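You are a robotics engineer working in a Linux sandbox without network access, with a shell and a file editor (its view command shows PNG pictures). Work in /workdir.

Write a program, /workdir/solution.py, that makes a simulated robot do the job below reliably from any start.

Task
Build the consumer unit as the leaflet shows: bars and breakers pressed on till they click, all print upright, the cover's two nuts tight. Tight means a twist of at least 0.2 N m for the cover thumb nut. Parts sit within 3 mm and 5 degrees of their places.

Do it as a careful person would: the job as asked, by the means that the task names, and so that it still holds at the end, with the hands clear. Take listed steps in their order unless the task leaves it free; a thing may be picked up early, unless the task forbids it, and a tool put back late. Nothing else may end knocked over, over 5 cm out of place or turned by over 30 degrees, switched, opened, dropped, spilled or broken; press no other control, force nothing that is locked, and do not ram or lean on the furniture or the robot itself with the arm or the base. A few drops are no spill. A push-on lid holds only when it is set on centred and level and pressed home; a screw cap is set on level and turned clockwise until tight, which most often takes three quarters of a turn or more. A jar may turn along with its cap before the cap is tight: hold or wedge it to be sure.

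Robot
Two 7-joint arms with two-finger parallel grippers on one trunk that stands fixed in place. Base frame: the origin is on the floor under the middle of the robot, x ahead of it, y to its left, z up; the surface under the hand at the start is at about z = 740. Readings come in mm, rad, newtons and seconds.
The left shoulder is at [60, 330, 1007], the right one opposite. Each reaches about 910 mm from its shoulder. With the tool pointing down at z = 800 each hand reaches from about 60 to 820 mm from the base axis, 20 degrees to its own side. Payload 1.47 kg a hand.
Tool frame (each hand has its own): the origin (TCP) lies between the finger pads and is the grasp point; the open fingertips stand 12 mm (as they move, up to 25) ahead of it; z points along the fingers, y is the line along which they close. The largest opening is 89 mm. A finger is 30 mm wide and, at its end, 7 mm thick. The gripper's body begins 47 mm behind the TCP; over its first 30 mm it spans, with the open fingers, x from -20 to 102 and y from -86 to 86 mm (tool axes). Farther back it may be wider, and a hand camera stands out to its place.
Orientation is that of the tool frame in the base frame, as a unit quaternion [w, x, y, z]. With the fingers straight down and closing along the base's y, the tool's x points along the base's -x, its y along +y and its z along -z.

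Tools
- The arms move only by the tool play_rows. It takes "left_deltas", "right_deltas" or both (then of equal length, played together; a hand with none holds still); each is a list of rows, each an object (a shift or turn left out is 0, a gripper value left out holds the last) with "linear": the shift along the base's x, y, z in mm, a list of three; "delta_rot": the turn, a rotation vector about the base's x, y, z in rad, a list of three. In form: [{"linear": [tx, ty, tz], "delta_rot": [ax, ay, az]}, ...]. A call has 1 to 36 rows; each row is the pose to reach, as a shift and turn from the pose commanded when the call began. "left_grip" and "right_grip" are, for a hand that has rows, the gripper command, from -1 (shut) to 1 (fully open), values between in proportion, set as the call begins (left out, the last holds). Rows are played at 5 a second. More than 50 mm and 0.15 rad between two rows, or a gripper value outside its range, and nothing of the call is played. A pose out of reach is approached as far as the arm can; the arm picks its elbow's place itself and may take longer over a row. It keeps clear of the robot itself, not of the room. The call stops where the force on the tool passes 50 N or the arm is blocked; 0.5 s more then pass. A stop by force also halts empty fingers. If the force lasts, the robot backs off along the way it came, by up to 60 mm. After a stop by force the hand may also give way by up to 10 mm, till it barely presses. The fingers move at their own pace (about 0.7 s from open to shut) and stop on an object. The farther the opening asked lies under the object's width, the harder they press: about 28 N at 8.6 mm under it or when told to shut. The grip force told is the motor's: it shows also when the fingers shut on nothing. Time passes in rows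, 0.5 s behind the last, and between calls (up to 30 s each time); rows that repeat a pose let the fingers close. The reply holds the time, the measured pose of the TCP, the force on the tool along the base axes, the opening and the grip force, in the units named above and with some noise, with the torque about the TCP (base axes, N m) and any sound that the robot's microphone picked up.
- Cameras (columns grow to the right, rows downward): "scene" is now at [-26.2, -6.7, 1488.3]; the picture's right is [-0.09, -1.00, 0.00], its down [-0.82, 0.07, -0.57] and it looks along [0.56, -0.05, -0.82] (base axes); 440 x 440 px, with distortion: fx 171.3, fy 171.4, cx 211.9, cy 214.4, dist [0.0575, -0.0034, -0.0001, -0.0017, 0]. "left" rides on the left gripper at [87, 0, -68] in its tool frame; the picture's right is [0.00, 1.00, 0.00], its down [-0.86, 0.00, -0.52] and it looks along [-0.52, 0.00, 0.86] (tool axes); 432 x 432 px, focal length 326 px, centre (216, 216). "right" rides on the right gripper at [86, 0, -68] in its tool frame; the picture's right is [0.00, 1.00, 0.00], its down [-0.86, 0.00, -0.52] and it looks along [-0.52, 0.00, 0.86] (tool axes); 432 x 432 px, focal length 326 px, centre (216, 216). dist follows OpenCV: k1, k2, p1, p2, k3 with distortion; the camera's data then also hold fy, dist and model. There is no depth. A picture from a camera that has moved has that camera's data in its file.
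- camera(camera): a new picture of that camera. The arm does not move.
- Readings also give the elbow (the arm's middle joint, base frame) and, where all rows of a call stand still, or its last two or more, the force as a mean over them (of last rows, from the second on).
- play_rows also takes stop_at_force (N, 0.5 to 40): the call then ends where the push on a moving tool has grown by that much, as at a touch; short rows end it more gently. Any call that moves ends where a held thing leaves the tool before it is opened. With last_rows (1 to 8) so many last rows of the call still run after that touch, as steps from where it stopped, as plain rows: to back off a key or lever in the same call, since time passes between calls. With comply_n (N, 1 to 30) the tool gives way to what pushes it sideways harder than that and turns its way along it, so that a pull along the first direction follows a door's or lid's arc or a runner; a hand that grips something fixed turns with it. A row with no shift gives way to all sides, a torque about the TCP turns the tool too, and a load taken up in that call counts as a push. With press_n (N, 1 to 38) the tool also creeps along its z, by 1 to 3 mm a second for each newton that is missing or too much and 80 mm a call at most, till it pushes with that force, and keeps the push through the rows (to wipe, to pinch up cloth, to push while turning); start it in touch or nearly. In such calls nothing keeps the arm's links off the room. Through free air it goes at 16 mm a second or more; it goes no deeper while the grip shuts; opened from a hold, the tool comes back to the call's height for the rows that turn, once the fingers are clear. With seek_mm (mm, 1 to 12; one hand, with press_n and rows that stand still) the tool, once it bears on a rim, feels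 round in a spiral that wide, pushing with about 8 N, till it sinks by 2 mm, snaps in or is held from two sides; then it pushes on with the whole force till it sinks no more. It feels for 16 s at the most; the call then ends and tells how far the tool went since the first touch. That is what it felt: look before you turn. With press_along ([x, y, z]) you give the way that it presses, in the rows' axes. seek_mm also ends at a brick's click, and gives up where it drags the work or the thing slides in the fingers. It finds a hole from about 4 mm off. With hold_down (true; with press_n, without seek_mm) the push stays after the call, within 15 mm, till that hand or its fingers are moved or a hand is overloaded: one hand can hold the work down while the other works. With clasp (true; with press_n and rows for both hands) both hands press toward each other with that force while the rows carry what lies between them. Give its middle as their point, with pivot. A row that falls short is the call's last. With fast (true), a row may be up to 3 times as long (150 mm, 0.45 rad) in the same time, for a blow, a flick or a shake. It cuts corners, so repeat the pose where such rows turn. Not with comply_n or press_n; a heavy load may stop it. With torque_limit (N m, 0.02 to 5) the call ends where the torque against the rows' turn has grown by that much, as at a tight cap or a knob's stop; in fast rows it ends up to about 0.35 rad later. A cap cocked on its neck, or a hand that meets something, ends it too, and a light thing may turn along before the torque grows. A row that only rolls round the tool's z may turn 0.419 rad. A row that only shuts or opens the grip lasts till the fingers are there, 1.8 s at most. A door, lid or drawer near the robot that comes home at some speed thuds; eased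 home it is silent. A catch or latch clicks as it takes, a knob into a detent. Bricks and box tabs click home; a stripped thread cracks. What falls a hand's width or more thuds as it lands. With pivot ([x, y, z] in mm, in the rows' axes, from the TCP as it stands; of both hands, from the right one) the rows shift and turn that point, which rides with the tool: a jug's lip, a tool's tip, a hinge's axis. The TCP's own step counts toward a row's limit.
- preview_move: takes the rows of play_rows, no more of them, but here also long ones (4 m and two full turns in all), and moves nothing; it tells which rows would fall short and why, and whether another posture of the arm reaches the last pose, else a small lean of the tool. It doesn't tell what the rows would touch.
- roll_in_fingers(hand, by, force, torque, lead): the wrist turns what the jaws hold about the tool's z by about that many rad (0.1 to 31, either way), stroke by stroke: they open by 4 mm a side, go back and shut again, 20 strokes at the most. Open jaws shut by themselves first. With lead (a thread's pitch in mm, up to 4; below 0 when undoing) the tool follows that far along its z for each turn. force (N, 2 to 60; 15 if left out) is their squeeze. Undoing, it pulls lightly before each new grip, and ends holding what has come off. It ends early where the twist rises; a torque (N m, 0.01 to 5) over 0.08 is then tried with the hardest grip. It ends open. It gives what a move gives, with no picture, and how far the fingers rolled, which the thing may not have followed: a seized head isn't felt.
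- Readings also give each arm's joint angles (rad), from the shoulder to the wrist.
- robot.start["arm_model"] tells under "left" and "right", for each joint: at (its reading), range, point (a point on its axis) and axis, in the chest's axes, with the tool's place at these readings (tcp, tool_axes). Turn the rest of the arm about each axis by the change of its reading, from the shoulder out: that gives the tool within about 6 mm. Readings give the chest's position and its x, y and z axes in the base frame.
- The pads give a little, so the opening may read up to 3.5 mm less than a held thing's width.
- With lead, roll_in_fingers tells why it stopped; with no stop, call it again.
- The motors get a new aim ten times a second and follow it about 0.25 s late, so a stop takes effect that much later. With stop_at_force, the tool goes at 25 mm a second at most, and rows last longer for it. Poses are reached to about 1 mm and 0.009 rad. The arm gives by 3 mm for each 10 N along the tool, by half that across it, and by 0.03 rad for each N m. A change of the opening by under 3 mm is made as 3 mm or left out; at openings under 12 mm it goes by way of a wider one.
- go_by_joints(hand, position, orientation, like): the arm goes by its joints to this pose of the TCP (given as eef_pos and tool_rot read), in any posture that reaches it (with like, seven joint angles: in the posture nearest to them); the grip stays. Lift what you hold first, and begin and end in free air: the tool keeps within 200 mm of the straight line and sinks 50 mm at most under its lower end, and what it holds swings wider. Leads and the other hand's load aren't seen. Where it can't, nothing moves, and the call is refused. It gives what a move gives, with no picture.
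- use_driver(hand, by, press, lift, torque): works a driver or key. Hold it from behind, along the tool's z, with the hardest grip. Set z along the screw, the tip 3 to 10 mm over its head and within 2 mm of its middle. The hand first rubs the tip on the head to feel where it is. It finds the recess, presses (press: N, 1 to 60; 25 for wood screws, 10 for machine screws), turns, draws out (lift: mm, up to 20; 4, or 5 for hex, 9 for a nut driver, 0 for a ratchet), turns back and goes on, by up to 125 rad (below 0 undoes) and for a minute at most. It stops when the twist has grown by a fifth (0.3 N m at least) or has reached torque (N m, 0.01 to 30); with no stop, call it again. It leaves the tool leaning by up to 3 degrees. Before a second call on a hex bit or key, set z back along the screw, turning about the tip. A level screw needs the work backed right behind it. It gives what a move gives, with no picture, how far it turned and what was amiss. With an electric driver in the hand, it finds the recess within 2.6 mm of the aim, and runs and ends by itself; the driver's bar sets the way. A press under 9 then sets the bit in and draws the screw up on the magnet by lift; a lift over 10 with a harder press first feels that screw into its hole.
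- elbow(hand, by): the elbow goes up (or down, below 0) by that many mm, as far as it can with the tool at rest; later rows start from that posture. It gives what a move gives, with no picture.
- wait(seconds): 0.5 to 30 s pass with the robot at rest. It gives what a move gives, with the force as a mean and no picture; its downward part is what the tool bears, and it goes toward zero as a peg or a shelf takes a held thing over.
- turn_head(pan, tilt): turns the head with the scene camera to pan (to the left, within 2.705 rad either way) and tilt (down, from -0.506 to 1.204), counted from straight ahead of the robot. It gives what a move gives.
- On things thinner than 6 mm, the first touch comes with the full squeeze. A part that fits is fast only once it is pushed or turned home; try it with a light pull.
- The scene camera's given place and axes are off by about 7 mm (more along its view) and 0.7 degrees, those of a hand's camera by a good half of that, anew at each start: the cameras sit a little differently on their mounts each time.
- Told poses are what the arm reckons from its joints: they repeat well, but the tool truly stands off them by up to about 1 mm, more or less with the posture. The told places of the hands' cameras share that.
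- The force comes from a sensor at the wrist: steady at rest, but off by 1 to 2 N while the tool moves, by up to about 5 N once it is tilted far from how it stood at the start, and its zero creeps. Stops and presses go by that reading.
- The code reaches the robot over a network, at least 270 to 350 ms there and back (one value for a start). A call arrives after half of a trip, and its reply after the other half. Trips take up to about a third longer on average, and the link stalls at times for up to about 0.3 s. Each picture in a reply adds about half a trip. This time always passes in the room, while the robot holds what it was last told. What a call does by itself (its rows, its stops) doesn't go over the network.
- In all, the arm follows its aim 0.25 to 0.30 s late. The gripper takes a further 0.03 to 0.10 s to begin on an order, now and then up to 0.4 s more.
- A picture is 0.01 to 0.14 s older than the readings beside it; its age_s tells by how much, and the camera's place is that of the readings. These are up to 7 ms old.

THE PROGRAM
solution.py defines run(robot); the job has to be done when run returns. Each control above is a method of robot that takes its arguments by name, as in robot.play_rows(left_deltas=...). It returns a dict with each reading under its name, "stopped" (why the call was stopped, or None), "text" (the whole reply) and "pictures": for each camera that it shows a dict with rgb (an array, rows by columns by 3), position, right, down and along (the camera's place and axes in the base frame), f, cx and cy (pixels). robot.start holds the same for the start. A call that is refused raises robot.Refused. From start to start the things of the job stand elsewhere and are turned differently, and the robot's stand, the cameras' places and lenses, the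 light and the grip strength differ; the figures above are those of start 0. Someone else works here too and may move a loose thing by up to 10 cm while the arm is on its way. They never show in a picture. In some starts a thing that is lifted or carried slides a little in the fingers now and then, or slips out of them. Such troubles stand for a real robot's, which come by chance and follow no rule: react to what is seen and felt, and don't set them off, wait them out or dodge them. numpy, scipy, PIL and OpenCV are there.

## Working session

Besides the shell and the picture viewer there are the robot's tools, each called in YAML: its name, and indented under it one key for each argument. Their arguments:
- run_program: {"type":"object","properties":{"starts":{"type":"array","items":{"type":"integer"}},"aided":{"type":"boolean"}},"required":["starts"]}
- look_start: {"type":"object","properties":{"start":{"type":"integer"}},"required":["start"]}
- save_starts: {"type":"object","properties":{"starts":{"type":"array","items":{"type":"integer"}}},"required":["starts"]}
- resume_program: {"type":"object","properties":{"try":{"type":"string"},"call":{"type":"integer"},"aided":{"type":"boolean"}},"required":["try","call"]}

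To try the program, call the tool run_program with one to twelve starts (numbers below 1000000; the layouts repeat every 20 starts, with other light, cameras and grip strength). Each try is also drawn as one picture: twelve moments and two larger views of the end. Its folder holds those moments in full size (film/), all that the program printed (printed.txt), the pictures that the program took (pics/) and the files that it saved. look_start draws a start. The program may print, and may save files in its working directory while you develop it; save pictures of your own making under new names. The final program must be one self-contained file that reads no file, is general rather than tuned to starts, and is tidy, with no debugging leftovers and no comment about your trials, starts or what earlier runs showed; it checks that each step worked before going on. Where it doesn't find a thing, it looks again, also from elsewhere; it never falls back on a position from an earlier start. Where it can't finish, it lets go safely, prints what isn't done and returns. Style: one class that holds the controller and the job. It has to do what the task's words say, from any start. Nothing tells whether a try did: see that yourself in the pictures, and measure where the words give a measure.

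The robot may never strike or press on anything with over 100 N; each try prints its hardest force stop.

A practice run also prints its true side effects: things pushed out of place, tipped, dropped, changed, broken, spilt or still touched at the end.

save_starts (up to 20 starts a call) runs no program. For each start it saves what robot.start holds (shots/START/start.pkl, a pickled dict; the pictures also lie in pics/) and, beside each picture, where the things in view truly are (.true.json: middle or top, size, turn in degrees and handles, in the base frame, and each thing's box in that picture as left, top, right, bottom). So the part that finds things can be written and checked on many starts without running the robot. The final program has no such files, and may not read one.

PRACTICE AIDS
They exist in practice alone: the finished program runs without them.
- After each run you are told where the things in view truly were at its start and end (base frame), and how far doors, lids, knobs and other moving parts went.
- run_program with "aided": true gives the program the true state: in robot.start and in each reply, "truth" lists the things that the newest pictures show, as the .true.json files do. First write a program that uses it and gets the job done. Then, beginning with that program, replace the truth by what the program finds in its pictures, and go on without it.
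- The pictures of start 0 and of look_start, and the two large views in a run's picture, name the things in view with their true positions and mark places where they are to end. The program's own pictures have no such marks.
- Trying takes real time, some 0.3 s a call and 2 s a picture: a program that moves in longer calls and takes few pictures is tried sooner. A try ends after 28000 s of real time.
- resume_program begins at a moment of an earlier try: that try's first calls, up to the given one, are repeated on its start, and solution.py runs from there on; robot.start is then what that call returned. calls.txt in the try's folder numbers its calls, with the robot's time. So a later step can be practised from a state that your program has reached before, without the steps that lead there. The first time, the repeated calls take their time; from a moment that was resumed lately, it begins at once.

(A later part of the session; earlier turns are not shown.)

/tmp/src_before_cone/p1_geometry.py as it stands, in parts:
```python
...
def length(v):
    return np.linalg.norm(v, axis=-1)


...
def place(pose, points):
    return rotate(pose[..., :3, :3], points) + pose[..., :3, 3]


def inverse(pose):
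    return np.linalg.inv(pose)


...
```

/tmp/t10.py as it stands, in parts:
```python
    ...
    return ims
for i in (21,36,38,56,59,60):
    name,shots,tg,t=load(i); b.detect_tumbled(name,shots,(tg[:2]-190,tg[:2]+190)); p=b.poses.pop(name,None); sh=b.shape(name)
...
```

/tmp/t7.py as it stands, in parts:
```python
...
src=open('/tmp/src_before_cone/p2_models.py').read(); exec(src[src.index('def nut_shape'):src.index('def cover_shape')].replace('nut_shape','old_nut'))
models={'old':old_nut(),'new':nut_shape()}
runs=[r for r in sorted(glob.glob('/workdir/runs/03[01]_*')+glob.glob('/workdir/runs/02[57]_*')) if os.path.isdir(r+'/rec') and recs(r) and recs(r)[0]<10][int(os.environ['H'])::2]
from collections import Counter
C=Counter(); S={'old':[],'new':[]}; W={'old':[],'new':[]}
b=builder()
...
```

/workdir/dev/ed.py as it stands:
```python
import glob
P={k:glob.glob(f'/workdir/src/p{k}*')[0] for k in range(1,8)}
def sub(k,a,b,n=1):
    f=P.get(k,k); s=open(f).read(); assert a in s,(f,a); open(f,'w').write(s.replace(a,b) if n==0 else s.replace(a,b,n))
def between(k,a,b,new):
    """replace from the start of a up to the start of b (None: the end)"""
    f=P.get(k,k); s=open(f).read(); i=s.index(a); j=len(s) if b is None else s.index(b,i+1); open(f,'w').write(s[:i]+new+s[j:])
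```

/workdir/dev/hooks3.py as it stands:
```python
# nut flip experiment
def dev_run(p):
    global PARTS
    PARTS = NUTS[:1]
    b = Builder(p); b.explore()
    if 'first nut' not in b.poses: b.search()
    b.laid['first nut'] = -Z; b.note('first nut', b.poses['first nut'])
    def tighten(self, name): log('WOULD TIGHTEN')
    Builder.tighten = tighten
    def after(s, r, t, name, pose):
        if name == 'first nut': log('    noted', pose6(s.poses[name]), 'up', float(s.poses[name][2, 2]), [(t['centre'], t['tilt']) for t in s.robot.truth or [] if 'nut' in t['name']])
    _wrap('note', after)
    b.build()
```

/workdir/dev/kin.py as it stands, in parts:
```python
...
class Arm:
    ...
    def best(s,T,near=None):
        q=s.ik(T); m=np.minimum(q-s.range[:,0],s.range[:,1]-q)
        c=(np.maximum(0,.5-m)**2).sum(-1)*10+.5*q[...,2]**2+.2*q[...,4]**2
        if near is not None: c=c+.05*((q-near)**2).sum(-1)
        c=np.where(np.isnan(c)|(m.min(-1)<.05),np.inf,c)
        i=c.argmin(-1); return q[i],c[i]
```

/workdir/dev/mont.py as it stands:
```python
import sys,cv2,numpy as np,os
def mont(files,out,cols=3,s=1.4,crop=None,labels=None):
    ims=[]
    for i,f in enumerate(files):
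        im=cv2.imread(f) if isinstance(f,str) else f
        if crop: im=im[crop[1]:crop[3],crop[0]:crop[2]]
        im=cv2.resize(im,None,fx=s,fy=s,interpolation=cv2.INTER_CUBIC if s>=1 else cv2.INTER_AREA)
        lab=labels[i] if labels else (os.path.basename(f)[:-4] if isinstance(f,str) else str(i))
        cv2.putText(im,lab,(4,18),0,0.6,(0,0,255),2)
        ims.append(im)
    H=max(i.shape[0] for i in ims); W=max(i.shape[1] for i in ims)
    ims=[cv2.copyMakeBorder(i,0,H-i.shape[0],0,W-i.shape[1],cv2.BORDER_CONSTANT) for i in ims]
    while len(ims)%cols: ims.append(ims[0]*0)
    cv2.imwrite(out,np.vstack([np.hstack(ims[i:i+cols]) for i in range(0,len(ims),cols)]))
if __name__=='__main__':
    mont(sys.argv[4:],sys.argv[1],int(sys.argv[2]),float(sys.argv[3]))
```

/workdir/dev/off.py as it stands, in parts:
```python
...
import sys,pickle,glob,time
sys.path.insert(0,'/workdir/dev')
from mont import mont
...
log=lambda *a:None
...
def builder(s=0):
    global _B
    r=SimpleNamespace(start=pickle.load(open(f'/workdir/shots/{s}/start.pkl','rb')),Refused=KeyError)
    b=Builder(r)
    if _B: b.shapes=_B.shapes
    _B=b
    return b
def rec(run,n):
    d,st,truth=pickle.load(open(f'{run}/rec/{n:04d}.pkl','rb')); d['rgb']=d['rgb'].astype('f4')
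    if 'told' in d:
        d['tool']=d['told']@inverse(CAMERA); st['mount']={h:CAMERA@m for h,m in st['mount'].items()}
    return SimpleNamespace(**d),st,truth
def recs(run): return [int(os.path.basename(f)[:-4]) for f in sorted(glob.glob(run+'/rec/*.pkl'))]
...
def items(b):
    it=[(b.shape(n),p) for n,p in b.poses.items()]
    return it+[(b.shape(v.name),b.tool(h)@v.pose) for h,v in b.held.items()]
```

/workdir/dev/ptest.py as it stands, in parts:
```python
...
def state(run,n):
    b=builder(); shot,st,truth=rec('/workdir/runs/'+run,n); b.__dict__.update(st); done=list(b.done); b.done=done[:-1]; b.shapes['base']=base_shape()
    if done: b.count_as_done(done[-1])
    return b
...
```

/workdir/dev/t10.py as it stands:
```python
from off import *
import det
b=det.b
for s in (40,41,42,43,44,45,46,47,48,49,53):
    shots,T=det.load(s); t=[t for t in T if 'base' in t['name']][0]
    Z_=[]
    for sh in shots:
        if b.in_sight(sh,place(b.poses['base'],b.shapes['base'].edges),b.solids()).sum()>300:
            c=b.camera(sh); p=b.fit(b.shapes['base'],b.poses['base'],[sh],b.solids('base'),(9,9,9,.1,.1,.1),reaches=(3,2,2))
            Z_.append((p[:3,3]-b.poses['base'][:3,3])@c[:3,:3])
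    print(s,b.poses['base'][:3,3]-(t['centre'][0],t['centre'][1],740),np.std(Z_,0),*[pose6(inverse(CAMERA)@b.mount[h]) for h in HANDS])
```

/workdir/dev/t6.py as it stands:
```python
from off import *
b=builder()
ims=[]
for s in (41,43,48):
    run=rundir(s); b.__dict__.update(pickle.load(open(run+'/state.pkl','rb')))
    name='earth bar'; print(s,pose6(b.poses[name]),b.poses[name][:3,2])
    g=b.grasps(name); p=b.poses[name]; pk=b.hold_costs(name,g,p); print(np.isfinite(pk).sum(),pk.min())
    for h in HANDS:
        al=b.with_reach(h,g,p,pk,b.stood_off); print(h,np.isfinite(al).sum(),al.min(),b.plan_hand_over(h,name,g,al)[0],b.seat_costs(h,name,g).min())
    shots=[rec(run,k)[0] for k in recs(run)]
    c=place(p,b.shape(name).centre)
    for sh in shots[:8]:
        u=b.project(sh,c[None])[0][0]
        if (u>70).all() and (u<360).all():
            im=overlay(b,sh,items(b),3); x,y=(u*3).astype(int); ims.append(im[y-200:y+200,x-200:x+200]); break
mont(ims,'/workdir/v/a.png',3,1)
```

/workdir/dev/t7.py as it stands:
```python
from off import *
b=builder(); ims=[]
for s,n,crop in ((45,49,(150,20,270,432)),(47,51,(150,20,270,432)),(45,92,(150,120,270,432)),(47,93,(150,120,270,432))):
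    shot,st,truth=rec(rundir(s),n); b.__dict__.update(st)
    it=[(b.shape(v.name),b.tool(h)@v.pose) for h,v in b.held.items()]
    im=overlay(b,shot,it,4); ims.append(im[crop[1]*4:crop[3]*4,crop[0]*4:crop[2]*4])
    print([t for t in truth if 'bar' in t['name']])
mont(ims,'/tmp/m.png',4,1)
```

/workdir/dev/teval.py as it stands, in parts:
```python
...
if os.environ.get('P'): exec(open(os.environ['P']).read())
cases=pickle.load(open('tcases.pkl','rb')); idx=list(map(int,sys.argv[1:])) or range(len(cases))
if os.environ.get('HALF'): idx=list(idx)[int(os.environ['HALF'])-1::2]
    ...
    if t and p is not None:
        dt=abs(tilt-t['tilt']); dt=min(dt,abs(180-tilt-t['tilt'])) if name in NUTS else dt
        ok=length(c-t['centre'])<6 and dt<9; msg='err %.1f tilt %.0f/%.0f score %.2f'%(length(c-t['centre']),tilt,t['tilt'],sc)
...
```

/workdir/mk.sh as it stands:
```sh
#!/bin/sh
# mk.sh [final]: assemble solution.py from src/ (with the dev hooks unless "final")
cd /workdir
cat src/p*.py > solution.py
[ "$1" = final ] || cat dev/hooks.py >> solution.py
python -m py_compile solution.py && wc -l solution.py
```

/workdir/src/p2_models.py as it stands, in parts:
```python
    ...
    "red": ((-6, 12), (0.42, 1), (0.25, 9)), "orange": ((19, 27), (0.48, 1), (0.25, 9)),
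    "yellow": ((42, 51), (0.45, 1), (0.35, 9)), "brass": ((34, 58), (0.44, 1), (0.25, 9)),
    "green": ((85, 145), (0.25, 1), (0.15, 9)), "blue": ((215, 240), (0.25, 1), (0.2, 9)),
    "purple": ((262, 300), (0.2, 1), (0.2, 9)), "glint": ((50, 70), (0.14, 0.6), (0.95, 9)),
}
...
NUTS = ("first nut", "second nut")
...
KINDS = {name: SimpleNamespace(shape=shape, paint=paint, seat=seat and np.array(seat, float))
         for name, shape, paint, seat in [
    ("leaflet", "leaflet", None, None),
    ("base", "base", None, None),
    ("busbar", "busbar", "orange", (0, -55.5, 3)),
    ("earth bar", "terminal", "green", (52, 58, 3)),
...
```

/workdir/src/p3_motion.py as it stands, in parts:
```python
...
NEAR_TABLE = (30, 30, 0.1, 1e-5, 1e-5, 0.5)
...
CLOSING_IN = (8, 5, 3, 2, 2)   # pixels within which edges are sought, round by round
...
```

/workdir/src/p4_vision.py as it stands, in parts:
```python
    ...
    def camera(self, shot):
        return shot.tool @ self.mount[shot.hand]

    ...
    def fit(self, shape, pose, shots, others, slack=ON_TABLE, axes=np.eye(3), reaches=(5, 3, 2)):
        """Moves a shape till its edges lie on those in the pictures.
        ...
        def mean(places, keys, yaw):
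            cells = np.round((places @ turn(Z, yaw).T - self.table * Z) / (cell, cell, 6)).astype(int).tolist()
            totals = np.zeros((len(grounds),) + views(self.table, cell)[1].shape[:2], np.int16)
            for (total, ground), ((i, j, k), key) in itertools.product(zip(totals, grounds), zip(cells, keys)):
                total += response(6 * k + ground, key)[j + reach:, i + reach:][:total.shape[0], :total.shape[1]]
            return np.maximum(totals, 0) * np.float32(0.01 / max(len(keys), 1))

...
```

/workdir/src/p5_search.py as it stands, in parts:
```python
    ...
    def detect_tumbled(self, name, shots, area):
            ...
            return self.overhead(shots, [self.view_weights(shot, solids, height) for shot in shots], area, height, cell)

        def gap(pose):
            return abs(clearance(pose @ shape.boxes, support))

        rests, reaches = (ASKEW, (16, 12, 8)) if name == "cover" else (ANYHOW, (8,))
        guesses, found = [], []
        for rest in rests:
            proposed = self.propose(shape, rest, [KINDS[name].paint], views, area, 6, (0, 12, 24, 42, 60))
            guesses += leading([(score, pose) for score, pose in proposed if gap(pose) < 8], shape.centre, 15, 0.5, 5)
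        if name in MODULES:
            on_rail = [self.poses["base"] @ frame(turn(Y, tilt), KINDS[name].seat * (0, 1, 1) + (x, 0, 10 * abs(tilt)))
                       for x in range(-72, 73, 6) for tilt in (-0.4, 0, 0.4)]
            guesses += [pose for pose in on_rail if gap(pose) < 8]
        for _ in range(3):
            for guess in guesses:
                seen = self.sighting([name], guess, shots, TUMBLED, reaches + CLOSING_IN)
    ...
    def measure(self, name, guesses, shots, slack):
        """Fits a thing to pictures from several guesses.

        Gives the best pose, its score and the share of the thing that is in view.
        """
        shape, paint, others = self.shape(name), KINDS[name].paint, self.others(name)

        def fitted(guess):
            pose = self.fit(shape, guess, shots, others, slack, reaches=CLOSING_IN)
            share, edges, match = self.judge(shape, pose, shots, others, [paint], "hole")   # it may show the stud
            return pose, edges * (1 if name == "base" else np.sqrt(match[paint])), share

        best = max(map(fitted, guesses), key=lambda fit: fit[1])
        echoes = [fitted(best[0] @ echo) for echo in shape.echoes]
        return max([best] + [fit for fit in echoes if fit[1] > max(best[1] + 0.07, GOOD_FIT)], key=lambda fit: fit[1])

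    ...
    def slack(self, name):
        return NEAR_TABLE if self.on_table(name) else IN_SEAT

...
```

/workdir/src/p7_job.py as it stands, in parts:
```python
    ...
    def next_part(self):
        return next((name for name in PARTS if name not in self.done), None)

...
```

View /tmp/m.png

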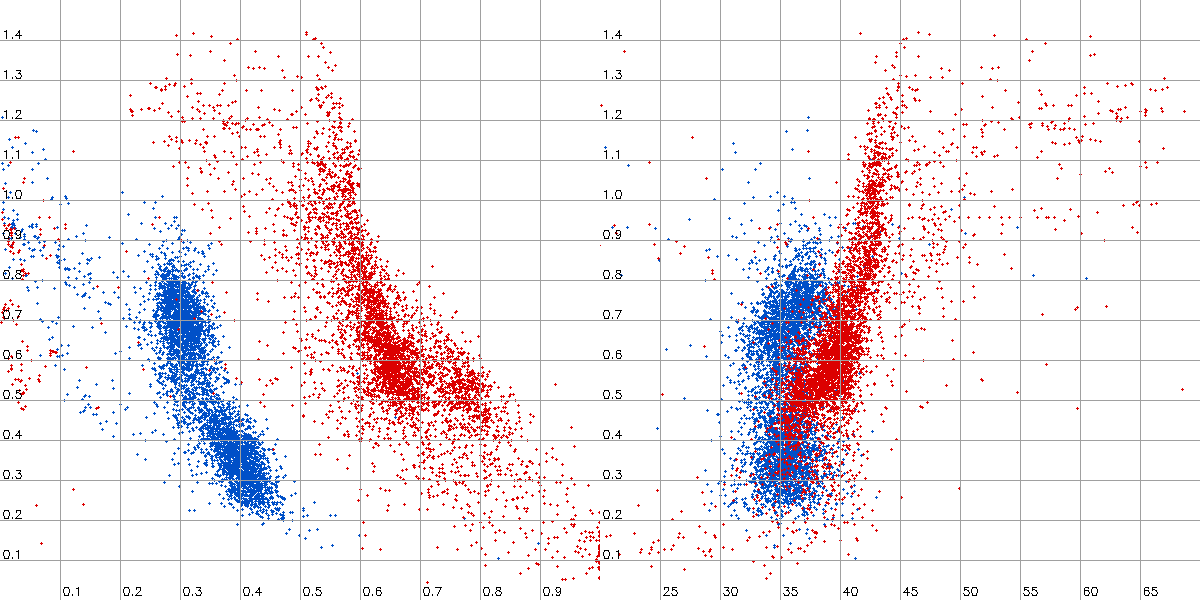

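```bash
cd /workdir/dev; cat > /tmp/e.py <<'E'
import sys; sys.path.insert(0,'/workdir/dev')
from ed import *
sub(2,'"brass": ((34, 58), (0.44, 1), (0.25, 9))','"brass": ((34, 58), (0.56, 1), (0.18, 9))')
sub(2,'"glint": ((50, 70), (0.14, 0.6), (0.95, 9))','"glint": ((48, 70), (0.14, 0.6), (0.95, 9))')
E
python /tmp/e.py; cp tcases.pkl tcases_old.pkl
cat > ncases.py <<'E'
"""nut cases: triples of look_for shots with a nut that is not upright, or not on the table"""
from off import *
import re
cases=[]
for run in sorted(glob.glob('/workdir/runs/02[89]*')+glob.glob('/workdir/runs/03[0-9]*')):
    if not os.path.exists(run+'/log.txt'): continue
    ns=recs(run); seen=[]; R={}
    for k in range(16,len(ns)-2):
        tri=ns[k:k+3]
        if tri[2]-tri[0]>9: continue
        R=[rec(run,n) for n in tri]; st=R[-1][1]; name=next((n for n in NUTS if n in st['lost']),None)
        if not name or 'base' not in st['poses'] or not st.get('calibrated') or len({r[0].hand for r in R})>1: continue
        b=builder(); b.mount=st['mount']; cams=[b.camera(r[0]) for r in R]; hits=np.array([c[:3,3]+c[:3,2]*(st['table']-c[2,3])/c[2,2] for c in cams]); tg=hits.mean(0)
        if length(hits-tg).max()>15: continue
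        known=[place(p,8*Z) for n,p in st['poses'].items() if n in NUTS]+[place(st['poses']['base'],KINDS[n].seat) for n in st['done'] if n in NUTS]
        ts=[t for r in R for t in r[2] if 'nut' in t['name'] and length(np.array(t['centre'][:2])-tg[:2])<150 and t['centre'][2]>700 and all(length(q[:2]-t['centre'][:2])>8 for q in known)]
        t=ts[0] if ts else None
        if t and t['tilt']<3 and t['centre'][2]<750 and abs(place(inverse(st['poses']['base']),t['centre'])[:2]/(140,122)).max()>1: continue
        key=t and tuple(np.round(np.array(t['centre'])/6))
        if seen.count(key)<2:
            seen.append(key); cases.append((os.path.basename(run),name,tri,tg,t,True)); print(len(cases)-1,run[-12:],tri,t and (place(inverse(st['poses']['base']),t['centre']).round(),t['tilt']))
pickle.dump(cases,open('ncases.pkl','wb'))
E
python ncases.py; sed -i "s/open('tcases.pkl','rb')/open(os.environ.get('C','tcases.pkl'),'rb')/; s/dt=min(dt,abs(180-tilt-t\['tilt'\])) if name in NUTS else dt/dt=dt/" teval.py
```

```text
0 028_start122 [1362, 1365, 1369] (array([-65.,  72.,  70.]), 90)
1 028_start125 [868, 871, 875] (array([116.,  24.,  66.]), 0)
2 028_start126 [879, 882, 886] (array([107.,  16.,  66.]), 0)
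3 028_start130 [992, 995, 999] (array([156., 124.,   9.]), 180)
4 028_start130 [1039, 1042, 1046] (array([101.,   0.,  65.]), 180)
5 028_start130 [1054, 1057, 1061] (array([101.,   1.,  65.]), 180)
6 028_start130 [1118, 1121, 1125] None
7 028_start130 [1210, 1213, 1217] None
8 029_start140 [91, 94, 97] (array([-159.,   -7.,   13.]), 90)
9 029_start140 [118, 121, 125] (array([-161.,   -6.,   13.]), 90)
10 029_start140 [163, 166, 170] (array([ -13., -156.,   13.]), 90)
11 029_start141 [87, 90, 94] (array([-60., 179.,  13.]), 90)
12 029_start141 [138, 141, 144] (array([-56., 179.,  13.]), 90)
13 029_start142 [84, 87, 91] (array([-134.,  192.,   13.]), 90)
14 029_start142 [112, 115, 119] (array([-43., 160.,  13.]), 90)
15 029_start142 [157, 160, 164] (array([-131.,  184.,   14.]), 90)
16 029_start142 [181, 184, 188] (array([-177.,  232.,   13.]), 90)
17 029_start142 [210, 213, 217] (array([-46., 160.,  13.]), 90)
18 029_start143 [77, 80, 84] (array([-161.,  -97.,   14.]), 90)
19 029_start143 [122, 125, 129] (array([-161.,  -95.,   14.]), 90)
20 029_start144 [87, 92, 95] None
21 029_start144 [145, 148, 151] None
22 029_start144 [229, 232, 235] (array([172., -69.,  13.]), 90)
23 029_start145 [89, 92, 95] (array([ 103., -156.,   13.]), 90)
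24 029_start145 [139, 142, 145] (array([  39., -141.,   13.]), 90)
25 029_start145 [192, 195, 199] (array([  43., -141.,   13.]), 90)
26 031_start162 [984, 987, 991] (array([112.,  26.,  66.]), 0)
27 031_start167 [1091, 1094, 1098] (array([-95., -21.,  71.]), 90)
28 031_start167 [1111, 1114, 1118] None
29 031_start167 [1134, 1137, 1141] (array([-102.,  -16.,   71.]), 90)
30 031_start167 [1199, 1202, 1206] (array([  5., 237.,  14.]), 90)
31 031_start168 [854, 857, 861] (array([109., -27.,  65.]), 0)
32 031_start169 [1039, 1042, 1045] (array([222., -16.,  14.]), 90)
33 032_start163 [1061, 1064, 1068] (array([-31.,  45.,  84.]), 0)
34 032_start163 [1124, 1127, 1131] None
35 032_start163 [1140, 1144, 1148] None
36 032_start163 [1448, 1453, 1457] (array([-31.,  45.,  84.]), 0)
37 032_start170 [1282, 1285, 1289] None
38 032_start170 [1325, 1328, 1331] None
39 032_start170 [1382, 1385, 1389] (array([-176.,   51.,   13.]), 90)
40 032_start170 [1416, 1419, 1422] (array([-252.,  -38.,   13.]), 90)
41 032_start170 [1474, 1477, 1481] (array([-179.,   51.,   13.]), 90)
42 032_start170 [1529, 1532, 1535] (array([-254.,  -37.,   13.]), 90)
43 032_start170 [1615, 1618, 1621] (array([-325.,    3.,    8.]), 180)
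44 034_start172 [77, 80, 83] (array([-239.,   -7.,   14.]), 90)
45 034_start172 [117, 120, 124] (array([-221.,   -7.,   14.]), 90)
46 034_start172 [133, 136, 140] (array([-222.,   -7.,   14.]), 90)
47 034_start174 [74, 77, 81] (array([-94., -67.,  17.]), 90)
48 034_start174 [94, 97, 101] (array([-94., -64.,  16.]), 23)
49 034_start174 [117, 120, 123] (array([-86., -69.,  17.]), 29)
50 034_start174 [170, 174, 178] (array([-93., -82.,  12.]), 0)
51 034_start174 [186, 189, 193] (array([-94., -82.,  12.]), 0)
52 034_start174 [205, 208, 212] (array([-71., -79.,  12.]), 0)
53 034_start175 [84, 87, 90] (array([ -65., -155.,   13.]), 90)
```

```bash
cd /workdir/dev; export C=ncases.pkl; (ALL=1 HALF=1 python teval.py > /tmp/h1.txt 2>&1 &) ; ALL=1 HALF=2 timeout 560 python teval.py > /tmp/h2.txt 2>&1; sleep 10; cat /tmp/h1.txt /tmp/h2.txt | sort -n
```

```text
0 ok  second nut err 0.5 tilt 89/90 score 0.78
good 19 bad 8 cpu each 9.6
good 21 bad 6 cpu each 9.7
1 ok  first nut err 1.9 tilt 7/0 score 0.79
2 ok  first nut err 0.6 tilt 6/0 score 0.79
3 ok  first nut err 1.0 tilt 180/180 score 0.78
4 BAD first nut err 146.1 tilt 120/180 score 0.53
5 BAD first nut err 129.6 tilt 103/180 score 0.57
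6 ok  first nut truth None found None
7 ok  first nut truth None found None
8 ok  first nut err 1.0 tilt 90/90 score 0.69
9 BAD first nut err 167.1 tilt 93/90 score 0.53
10 ok  first nut err 1.1 tilt 89/90 score 0.81
11 ok  first nut err 2.1 tilt 90/90 score 0.78
12 ok  first nut err 1.5 tilt 90/90 score 0.82
13 BAD first nut err 236.8 tilt 61/90 score 0.97
14 ok  first nut err 1.5 tilt 90/90 score 0.75
15 BAD first nut err 227.3 tilt 61/90 score 0.98
16 BAD first nut err 295.1 tilt 62/90 score 0.97
17 ok  first nut err 1.3 tilt 90/90 score 0.78
18 ok  first nut err 1.4 tilt 90/90 score 0.75
19 ok  first nut err 1.7 tilt 90/90 score 0.78
20 BAD first nut truth None found (array([ 407., -192.,  748.]), np.float64(0.78))
21 BAD first nut truth None found (array([ 383., -169.,  748.]), np.float64(0.85))
22 ok  first nut err 0.6 tilt 90/90 score 0.90
23 ok  first nut err 1.4 tilt 90/90 score 0.78
24 ok  first nut err 1.7 tilt 90/90 score 0.83
25 ok  first nut err 2.2 tilt 90/90 score 0.78
26 ok  first nut err 1.3 tilt 3/0 score 0.82
27 ok  second nut err 1.0 tilt 90/90 score 0.68
28 BAD second nut truth None found (array([ 410., -180.,  809.]), np.float64(0.66))
29 ok  second nut err 0.9 tilt 89/90 score 0.61
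30 ok  second nut err 0.9 tilt 88/90 score 0.79
31 ok  first nut err 0.4 tilt 3/0 score 0.81
32 ok  first nut err 2.4 tilt 90/90 score 0.80
33 BAD second nut err 133.1 tilt 62/0 score 0.48
34 ok  second nut truth None found None
35 BAD second nut truth None found (array([853., 398., 747.]), np.float64(0.35))
36 BAD second nut truth 0 found None
37 BAD second nut truth None found (array([487.,  69., 748.]), np.float64(0.87))
38 BAD second nut truth None found (array([391., 118., 748.]), np.float64(0.85))
39 ok  second nut err 1.2 tilt 90/90 score 0.79
40 ok  second nut err 1.6 tilt 90/90 score 0.75
41 ok  second nut err 1.0 tilt 90/90 score 0.69
42 ok  second nut err 1.1 tilt 90/90 score 0.75
43 ok  second nut err 0.3 tilt 180/180 score 0.86
44 ok  first nut err 1.8 tilt 90/90 score 0.77
45 ok  first nut err 1.8 tilt 90/90 score 0.80
46 ok  first nut err 1.7 tilt 90/90 score 0.78
47 ok  first nut err 0.2 tilt 89/90 score 0.78
48 ok  first nut err 1.1 tilt 26/23 score 0.84
49 ok  first nut err 0.7 tilt 32/29 score 0.85
50 ok  first nut err 0.5 tilt 5/0 score 0.83
51 ok  first nut err 0.9 tilt 2/0 score 0.87
52 ok  first nut err 1.0 tilt 4/0 score 0.83
53 ok  first nut err 1.3 tilt 90/90 score 0.72
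```

```bash
cd /workdir/dev; sed -i 's/for i in (21,36,38,56,59,60):/for i in map(int,os.environ["I"].split()):/' /tmp/t10.py; C=ncases.pkl I="9 13 16 4 33" python /tmp/t10.py
```

```text
9 found [ 514.44 -105.44  766.76] (np.float64(1.0), np.float64(0.7970236324645348), {None: np.float32(0.67114794)})
   true [508.4  61.3 752.4] (np.float64(1.0), np.float64(0.6058491080021826), {None: np.float32(0.9025207)})
13 found [ 450.21 -116.11  767.94] (np.float64(0.7272727272727273), np.float64(0.9986833859656559), {None: np.float32(0.9750824)})
   true [635.68  28.82 749.86] (np.float64(1.0), np.float64(0.79576944525186), {None: np.float32(0.98476)})
16 found [ 449.87 -115.91  766.75] (np.float64(0.7454545454545455), np.float64(0.9986648166324588), {None: np.float32(0.96718115)})
   true [676.4   71.98 754.05] (np.float64(1.0), np.float64(0.7338195821171262), {None: np.float32(0.97055554)})
4 found [ 376.38 -106.21  820.93] (np.float64(1.0), np.float64(0.7178853365353914), {None: np.float32(0.7319046)})
   true [ 464.22 -221.7   805.08] (np.float64(1.0), np.float64(0.7750809198143428), {None: np.float32(0.09627228)})
33 found [ 439.34 -123.87  806.75] (np.float64(0.8688524590163934), np.float64(0.631823256635693), {None: np.float32(0.75515556)})
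   true [559.7  -70.08 822.96] (np.float64(1.0), np.float64(0.7487102109846953), {None: np.float32(0.9546214)})
```

View /tmp/m.png

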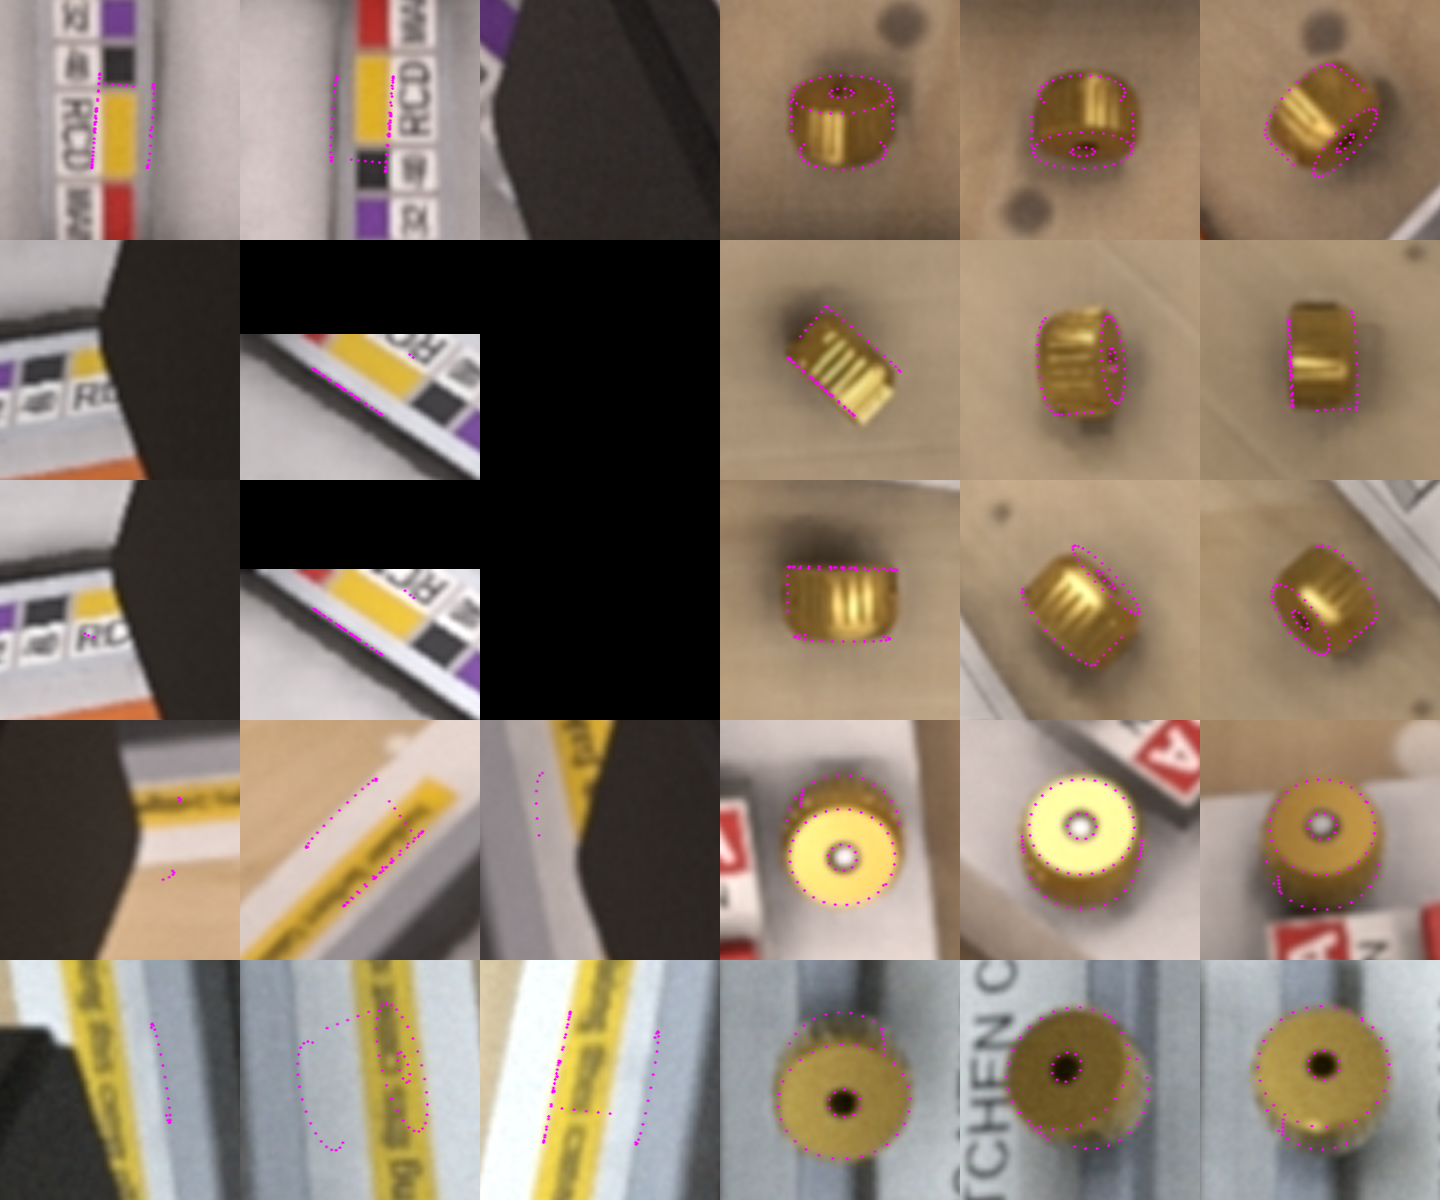

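```bash
cd /workdir/dev; cat > /tmp/e.py <<'E'
import sys; sys.path.insert(0,'/workdir/dev')
from ed import *
sub(2,'"brass": ((34, 58), (0.56, 1), (0.18, 9))','"brass": ((33, 44), (0.56, 1), (0.18, 0.86))')
sub(2,'"glint": ((48, 70), (0.14, 0.6), (0.95, 9))','"glint": ((44, 70), (0.14, 0.6), (0.94, 9))')
sub(5,'(0, 12, 24, 42, 60))','(0, 12, 24, 42, 60, 72))')
E
python /tmp/e.py; export C=ncases.pkl; (HALF=1 python teval.py > /tmp/h1.txt 2>&1 &) ; HALF=2 timeout 560 python teval.py > /tmp/h2.txt 2>&1; sleep 10; cat /tmp/h1.txt /tmp/h2.txt | sort -n
```

```text
good 22 bad 5 cpu each 11.0
good 22 bad 5 cpu each 11.1
4 BAD first nut err 157.2 tilt 124/180 score 0.52
5 BAD first nut err 129.1 tilt 103/180 score 0.48
15 BAD first nut err 230.8 tilt 61/90 score 0.80
20 BAD first nut truth None found (array([ 407., -192.,  748.]), np.float64(0.78))
21 BAD first nut truth None found (array([ 383., -169.,  748.]), np.float64(0.85))
28 BAD second nut truth None found (array([ 409., -180.,  809.]), np.float64(0.66))
35 BAD second nut truth None found (array([853., 398., 747.]), np.float64(0.34))
37 BAD second nut truth None found (array([487.,  69., 748.]), np.float64(0.86))
38 BAD second nut truth None found (array([391., 118., 748.]), np.float64(0.82))
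50 BAD first nut err 229.4 tilt 119/0 score 0.87
```

```bash
cd /workdir/dev; sed -i "s/models={'old':old_nut(),'new':nut_shape()}/models={'new':nut_shape()}/" /tmp/t6.py /tmp/t7.py; sed -i "s/S={'old':\[\],'new':\[\]}; W={'old':\[\],'new':\[\]}/S={'new':[]}; W={'new':[]}/" /tmp/t7.py; (H=0 python /tmp/t6.py > /tmp/h1.txt 2>&1 &); H=1 python /tmp/t6.py > /tmp/h2.txt 2>&1; sleep 8; cat /tmp/h1.txt /tmp/h2.txt | tr -d '[]' | awk '{m=($4<$5)?$4:$5; printf "%s/%s ", m, $7}'; echo; (H=0 python /tmp/t7.py > /tmp/h1.txt 2>&1 &); H=1 timeout 400 python /tmp/t7.py > /tmp/h2.txt 2>&1; sleep 8; cat /tmp/h1.txt /tmp/h2.txt
```

```text
0.69/0.04 0.79/0.21 0.83/0.23 0.85/0.10 0.83/0.17 0.82/0.04 0.83/0.13 0.8/0.14 0.78/0.04 0.81/0.28 0.8/0.03 0.82/0.30 0.81/0.12 0.81/0.05 0.77/0.04 0.78/0.03 0.7/0.05 0.82/0.03 0.76/0.04 0.82/0.25 0.77/0.28 0.49/0.03 0.64/0.17 0.76/0.04 0.82/0.03 0.7/0.21 0.81/0.05 0.72/0.05 0.65/0.03 0.78/0.13 0.81/0.03 0.81/0.04 0.55/0.05 0.76/0.04 0.76/0.18 0.82/0.10 0.83/0.03 0.78/0.02 0.8/0.04 0.71/0.03 0.81/0.13 0.81/0.20 0.83/0.13 0.82/0.04 0.82/0.02 0.77/0.03 0.83/0.04 0.83/0.04 0.82/0.21 0.82/0.03 0.71/0.04 0.81/0.25 0.79/0.02 0.78/0.28 0.81/0.28 
027_start113 985 new not standing 0.8 [  2.96  -0.77  22.1  179.74   0.67  -8.66]
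031_start167 1105 new False lost d 203 sc 0.17
[(('new', 'stands', False), 1), (('new', 'stands', True), 32), (('new', False, 'ok'), 249), (('new', np.False_, 'lost'), 1), (('new', np.True_, 'ok'), 29)]
new seat [0.55 0.71 0.76] wanted [0.58 0.67 0.74]
[(('new', 'stands', True), 32), (('new', False, 'ok'), 258), (('new', np.True_, 'ok'), 38)]
new seat [0.67 0.71 0.77] wanted [0.6  0.63 0.73]
```

```bash
cd /workdir/dev; cat > /tmp/e.py <<'E'
import sys; sys.path.insert(0,'/workdir/dev')
from ed import *
sub(5,'''        def fitted(guess):
            pose = self.fit(shape, guess, shots, others, slack, reaches=CLOSING_IN)''','''        def fitted(guess, slack=slack):
            pose = self.fit(shape, guess, shots, others, slack, reaches=CLOSING_IN)''')
sub(5,'fitted(best[0] @ echo) for echo','fitted(best[0] @ echo, NEAR_TABLE) for echo')
E
python /tmp/e.py; (H=0 python /tmp/t7.py > /tmp/h1.txt 2>&1 &); H=1 timeout 400 python /tmp/t7.py > /tmp/h2.txt 2>&1; sleep 8; cat /tmp/h1.txt /tmp/h2.txt; cat echo.py
```

```text
031_start167 1105 new False lost d 203 sc 0.17
[(('new', 'stands', True), 33), (('new', False, 'ok'), 249), (('new', np.False_, 'lost'), 1), (('new', np.True_, 'ok'), 29)]
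new seat [0.55 0.71 0.75] wanted [0.58 0.67 0.74]
[(('new', 'stands', True), 32), (('new', False, 'ok'), 258), (('new', np.True_, 'ok'), 38)]
new seat [0.67 0.71 0.77] wanted [0.6  0.63 0.73]
from off import *
b=builder(); FR={'busbar':'busbar','earth bar':'earth terminal','neutral bar':'neutral'}
res={}
for run in sys.argv[1:]:
  run='/workdir/runs/'+run
  for n in recs(run):
    shot,st,truth=rec(run,n)
    if not st.get('calibrated') or 'base' not in st['poses'] or len(st['done'])>2: continue
    b.__dict__.update(st); done=list(b.done); b.done=done[:-1]; b.shapes['base']=base_shape()
    if done: b.count_as_done(done[-1])
    for name in BARS:
        if name in b.placed: g=b.poses['base']@b.placed[name]@shift(2*Z); slack=IN_SEAT
        elif name in b.poses and name==b.next_part(): g=b.poses[name]; slack=b.slack(name)
        else: continue
        p,s,share=b.measure(name,[g],[shot],slack)
        if share<0.25 or s<0.3: continue
        d=9 if name=='busbar' else 11
        e=[b.measure(name,[p@shift(x*X)],[shot],slack) for x in (d,-d)]
        e=[x for x in e if length(x[0][:3,3]-p[:3,3])>4]
        if not e: continue
        q,se,_=max(e,key=lambda f:f[1])
        t=[t for t in truth if FR[name] in t['name']]
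        if not t: continue
        err=[length(place(x,(0,0,13.5))-t[0]['centre']) for x in (p,q)]
        if (se-s>-0.05)==(err[0]<err[1]): print(run[-12:],n,name,round(s,2),round(se,2),round(share,2),np.round(err,1),name in b.placed)
        res.setdefault((name=='busbar',err[0]<err[1]),[]).append(round(float(se-s),2))
for k,v in res.items(): print('busbar' if k[0] else 'terminal','first right' if k[1] else 'ECHO right',len(v),sorted(v)[::-1][:12] if k[1] else sorted(v))
```

```bash
cd /workdir/dev; cat > /tmp/t12.py <<'E'
import sys; sys.path.insert(0,'/workdir/dev')
from ptest import *
FR={'busbar':'busbar','earth bar':'earth terminal','neutral bar':'neutral'}
for run in ('032_start164','032_start163','032_start166','030_start151','030_start152','030_start155'):
  out=[]
  for n in recs('/workdir/runs/'+run)[16:110]:
    shot,st,truth=rec('/workdir/runs/'+run,n)
    if len(st['done'])>2: break
    b=state(run,n); name=b.next_part()
    t=[t for t in truth if FR[name] in t['name']]
    if name not in b.poses or 'base' not in b.poses or not t: continue
    g=b.poses[name]; p,s,share=b.measure(name,[g],[shot],b.slack(name))
    if share<0.25: continue
    out.append('%d:%s %.0f>%.0f(%.2f)'%(n,name[0],*[length(place(x,(0,0,13.5))-t[0]['centre']) for x in (g,p)],s))
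  print(run,*out)
E
python /tmp/t12.py
```

```text
032_start164 61:b 0>1(0.73) 64:b 0>1(0.70) 67:b 0>0(0.89) 73:b 1>1(0.85) 116:b 1>1(0.90) 161:b 12>1(0.86) 210:b 12>5(0.90) 223:b 12>16(0.74) 236:b 12>11(0.68) 290:b 12>4(0.78) 345:b 13>3(0.80) 400:b 13>4(0.75) 413:b 13>3(0.71) 426:b 12>2(0.73) 480:b 6>3(0.58) 526:e 1>1(0.79) 593:n 1>0(0.80)
032_start163 60:b 1>1(0.85) 80:b 1>1(0.92) 126:b 2>2(0.73) 173:e 1>1(0.76) 242:n 1>1(0.77)
032_start166 64:b 1>1(0.90) 108:b 1>1(0.83) 155:e 1>0(0.76) 217:n 1>1(0.72)
030_start151 60:b 1>1(0.87) 107:e 0>1(0.76) 157:n 1>1(0.77) 180:n 0>0(0.77)
030_start152 59:b 0>1(0.92) 127:e 1>1(0.80) 192:n 1>1(0.80)
030_start155 64:b 2>1(0.77) 85:b 1>1(0.84) 151:e 1>2(0.76) 218:n 2>1(0.75)
```

```bash
cd /workdir; rm -f dev/hooks3.py; ./mk.sh; awk 'length>120' src/p*.py; df -h /workdir | tail -1
```

```text
2124 solution.py
/dev/vda        252G   19G   63G  24% /
```

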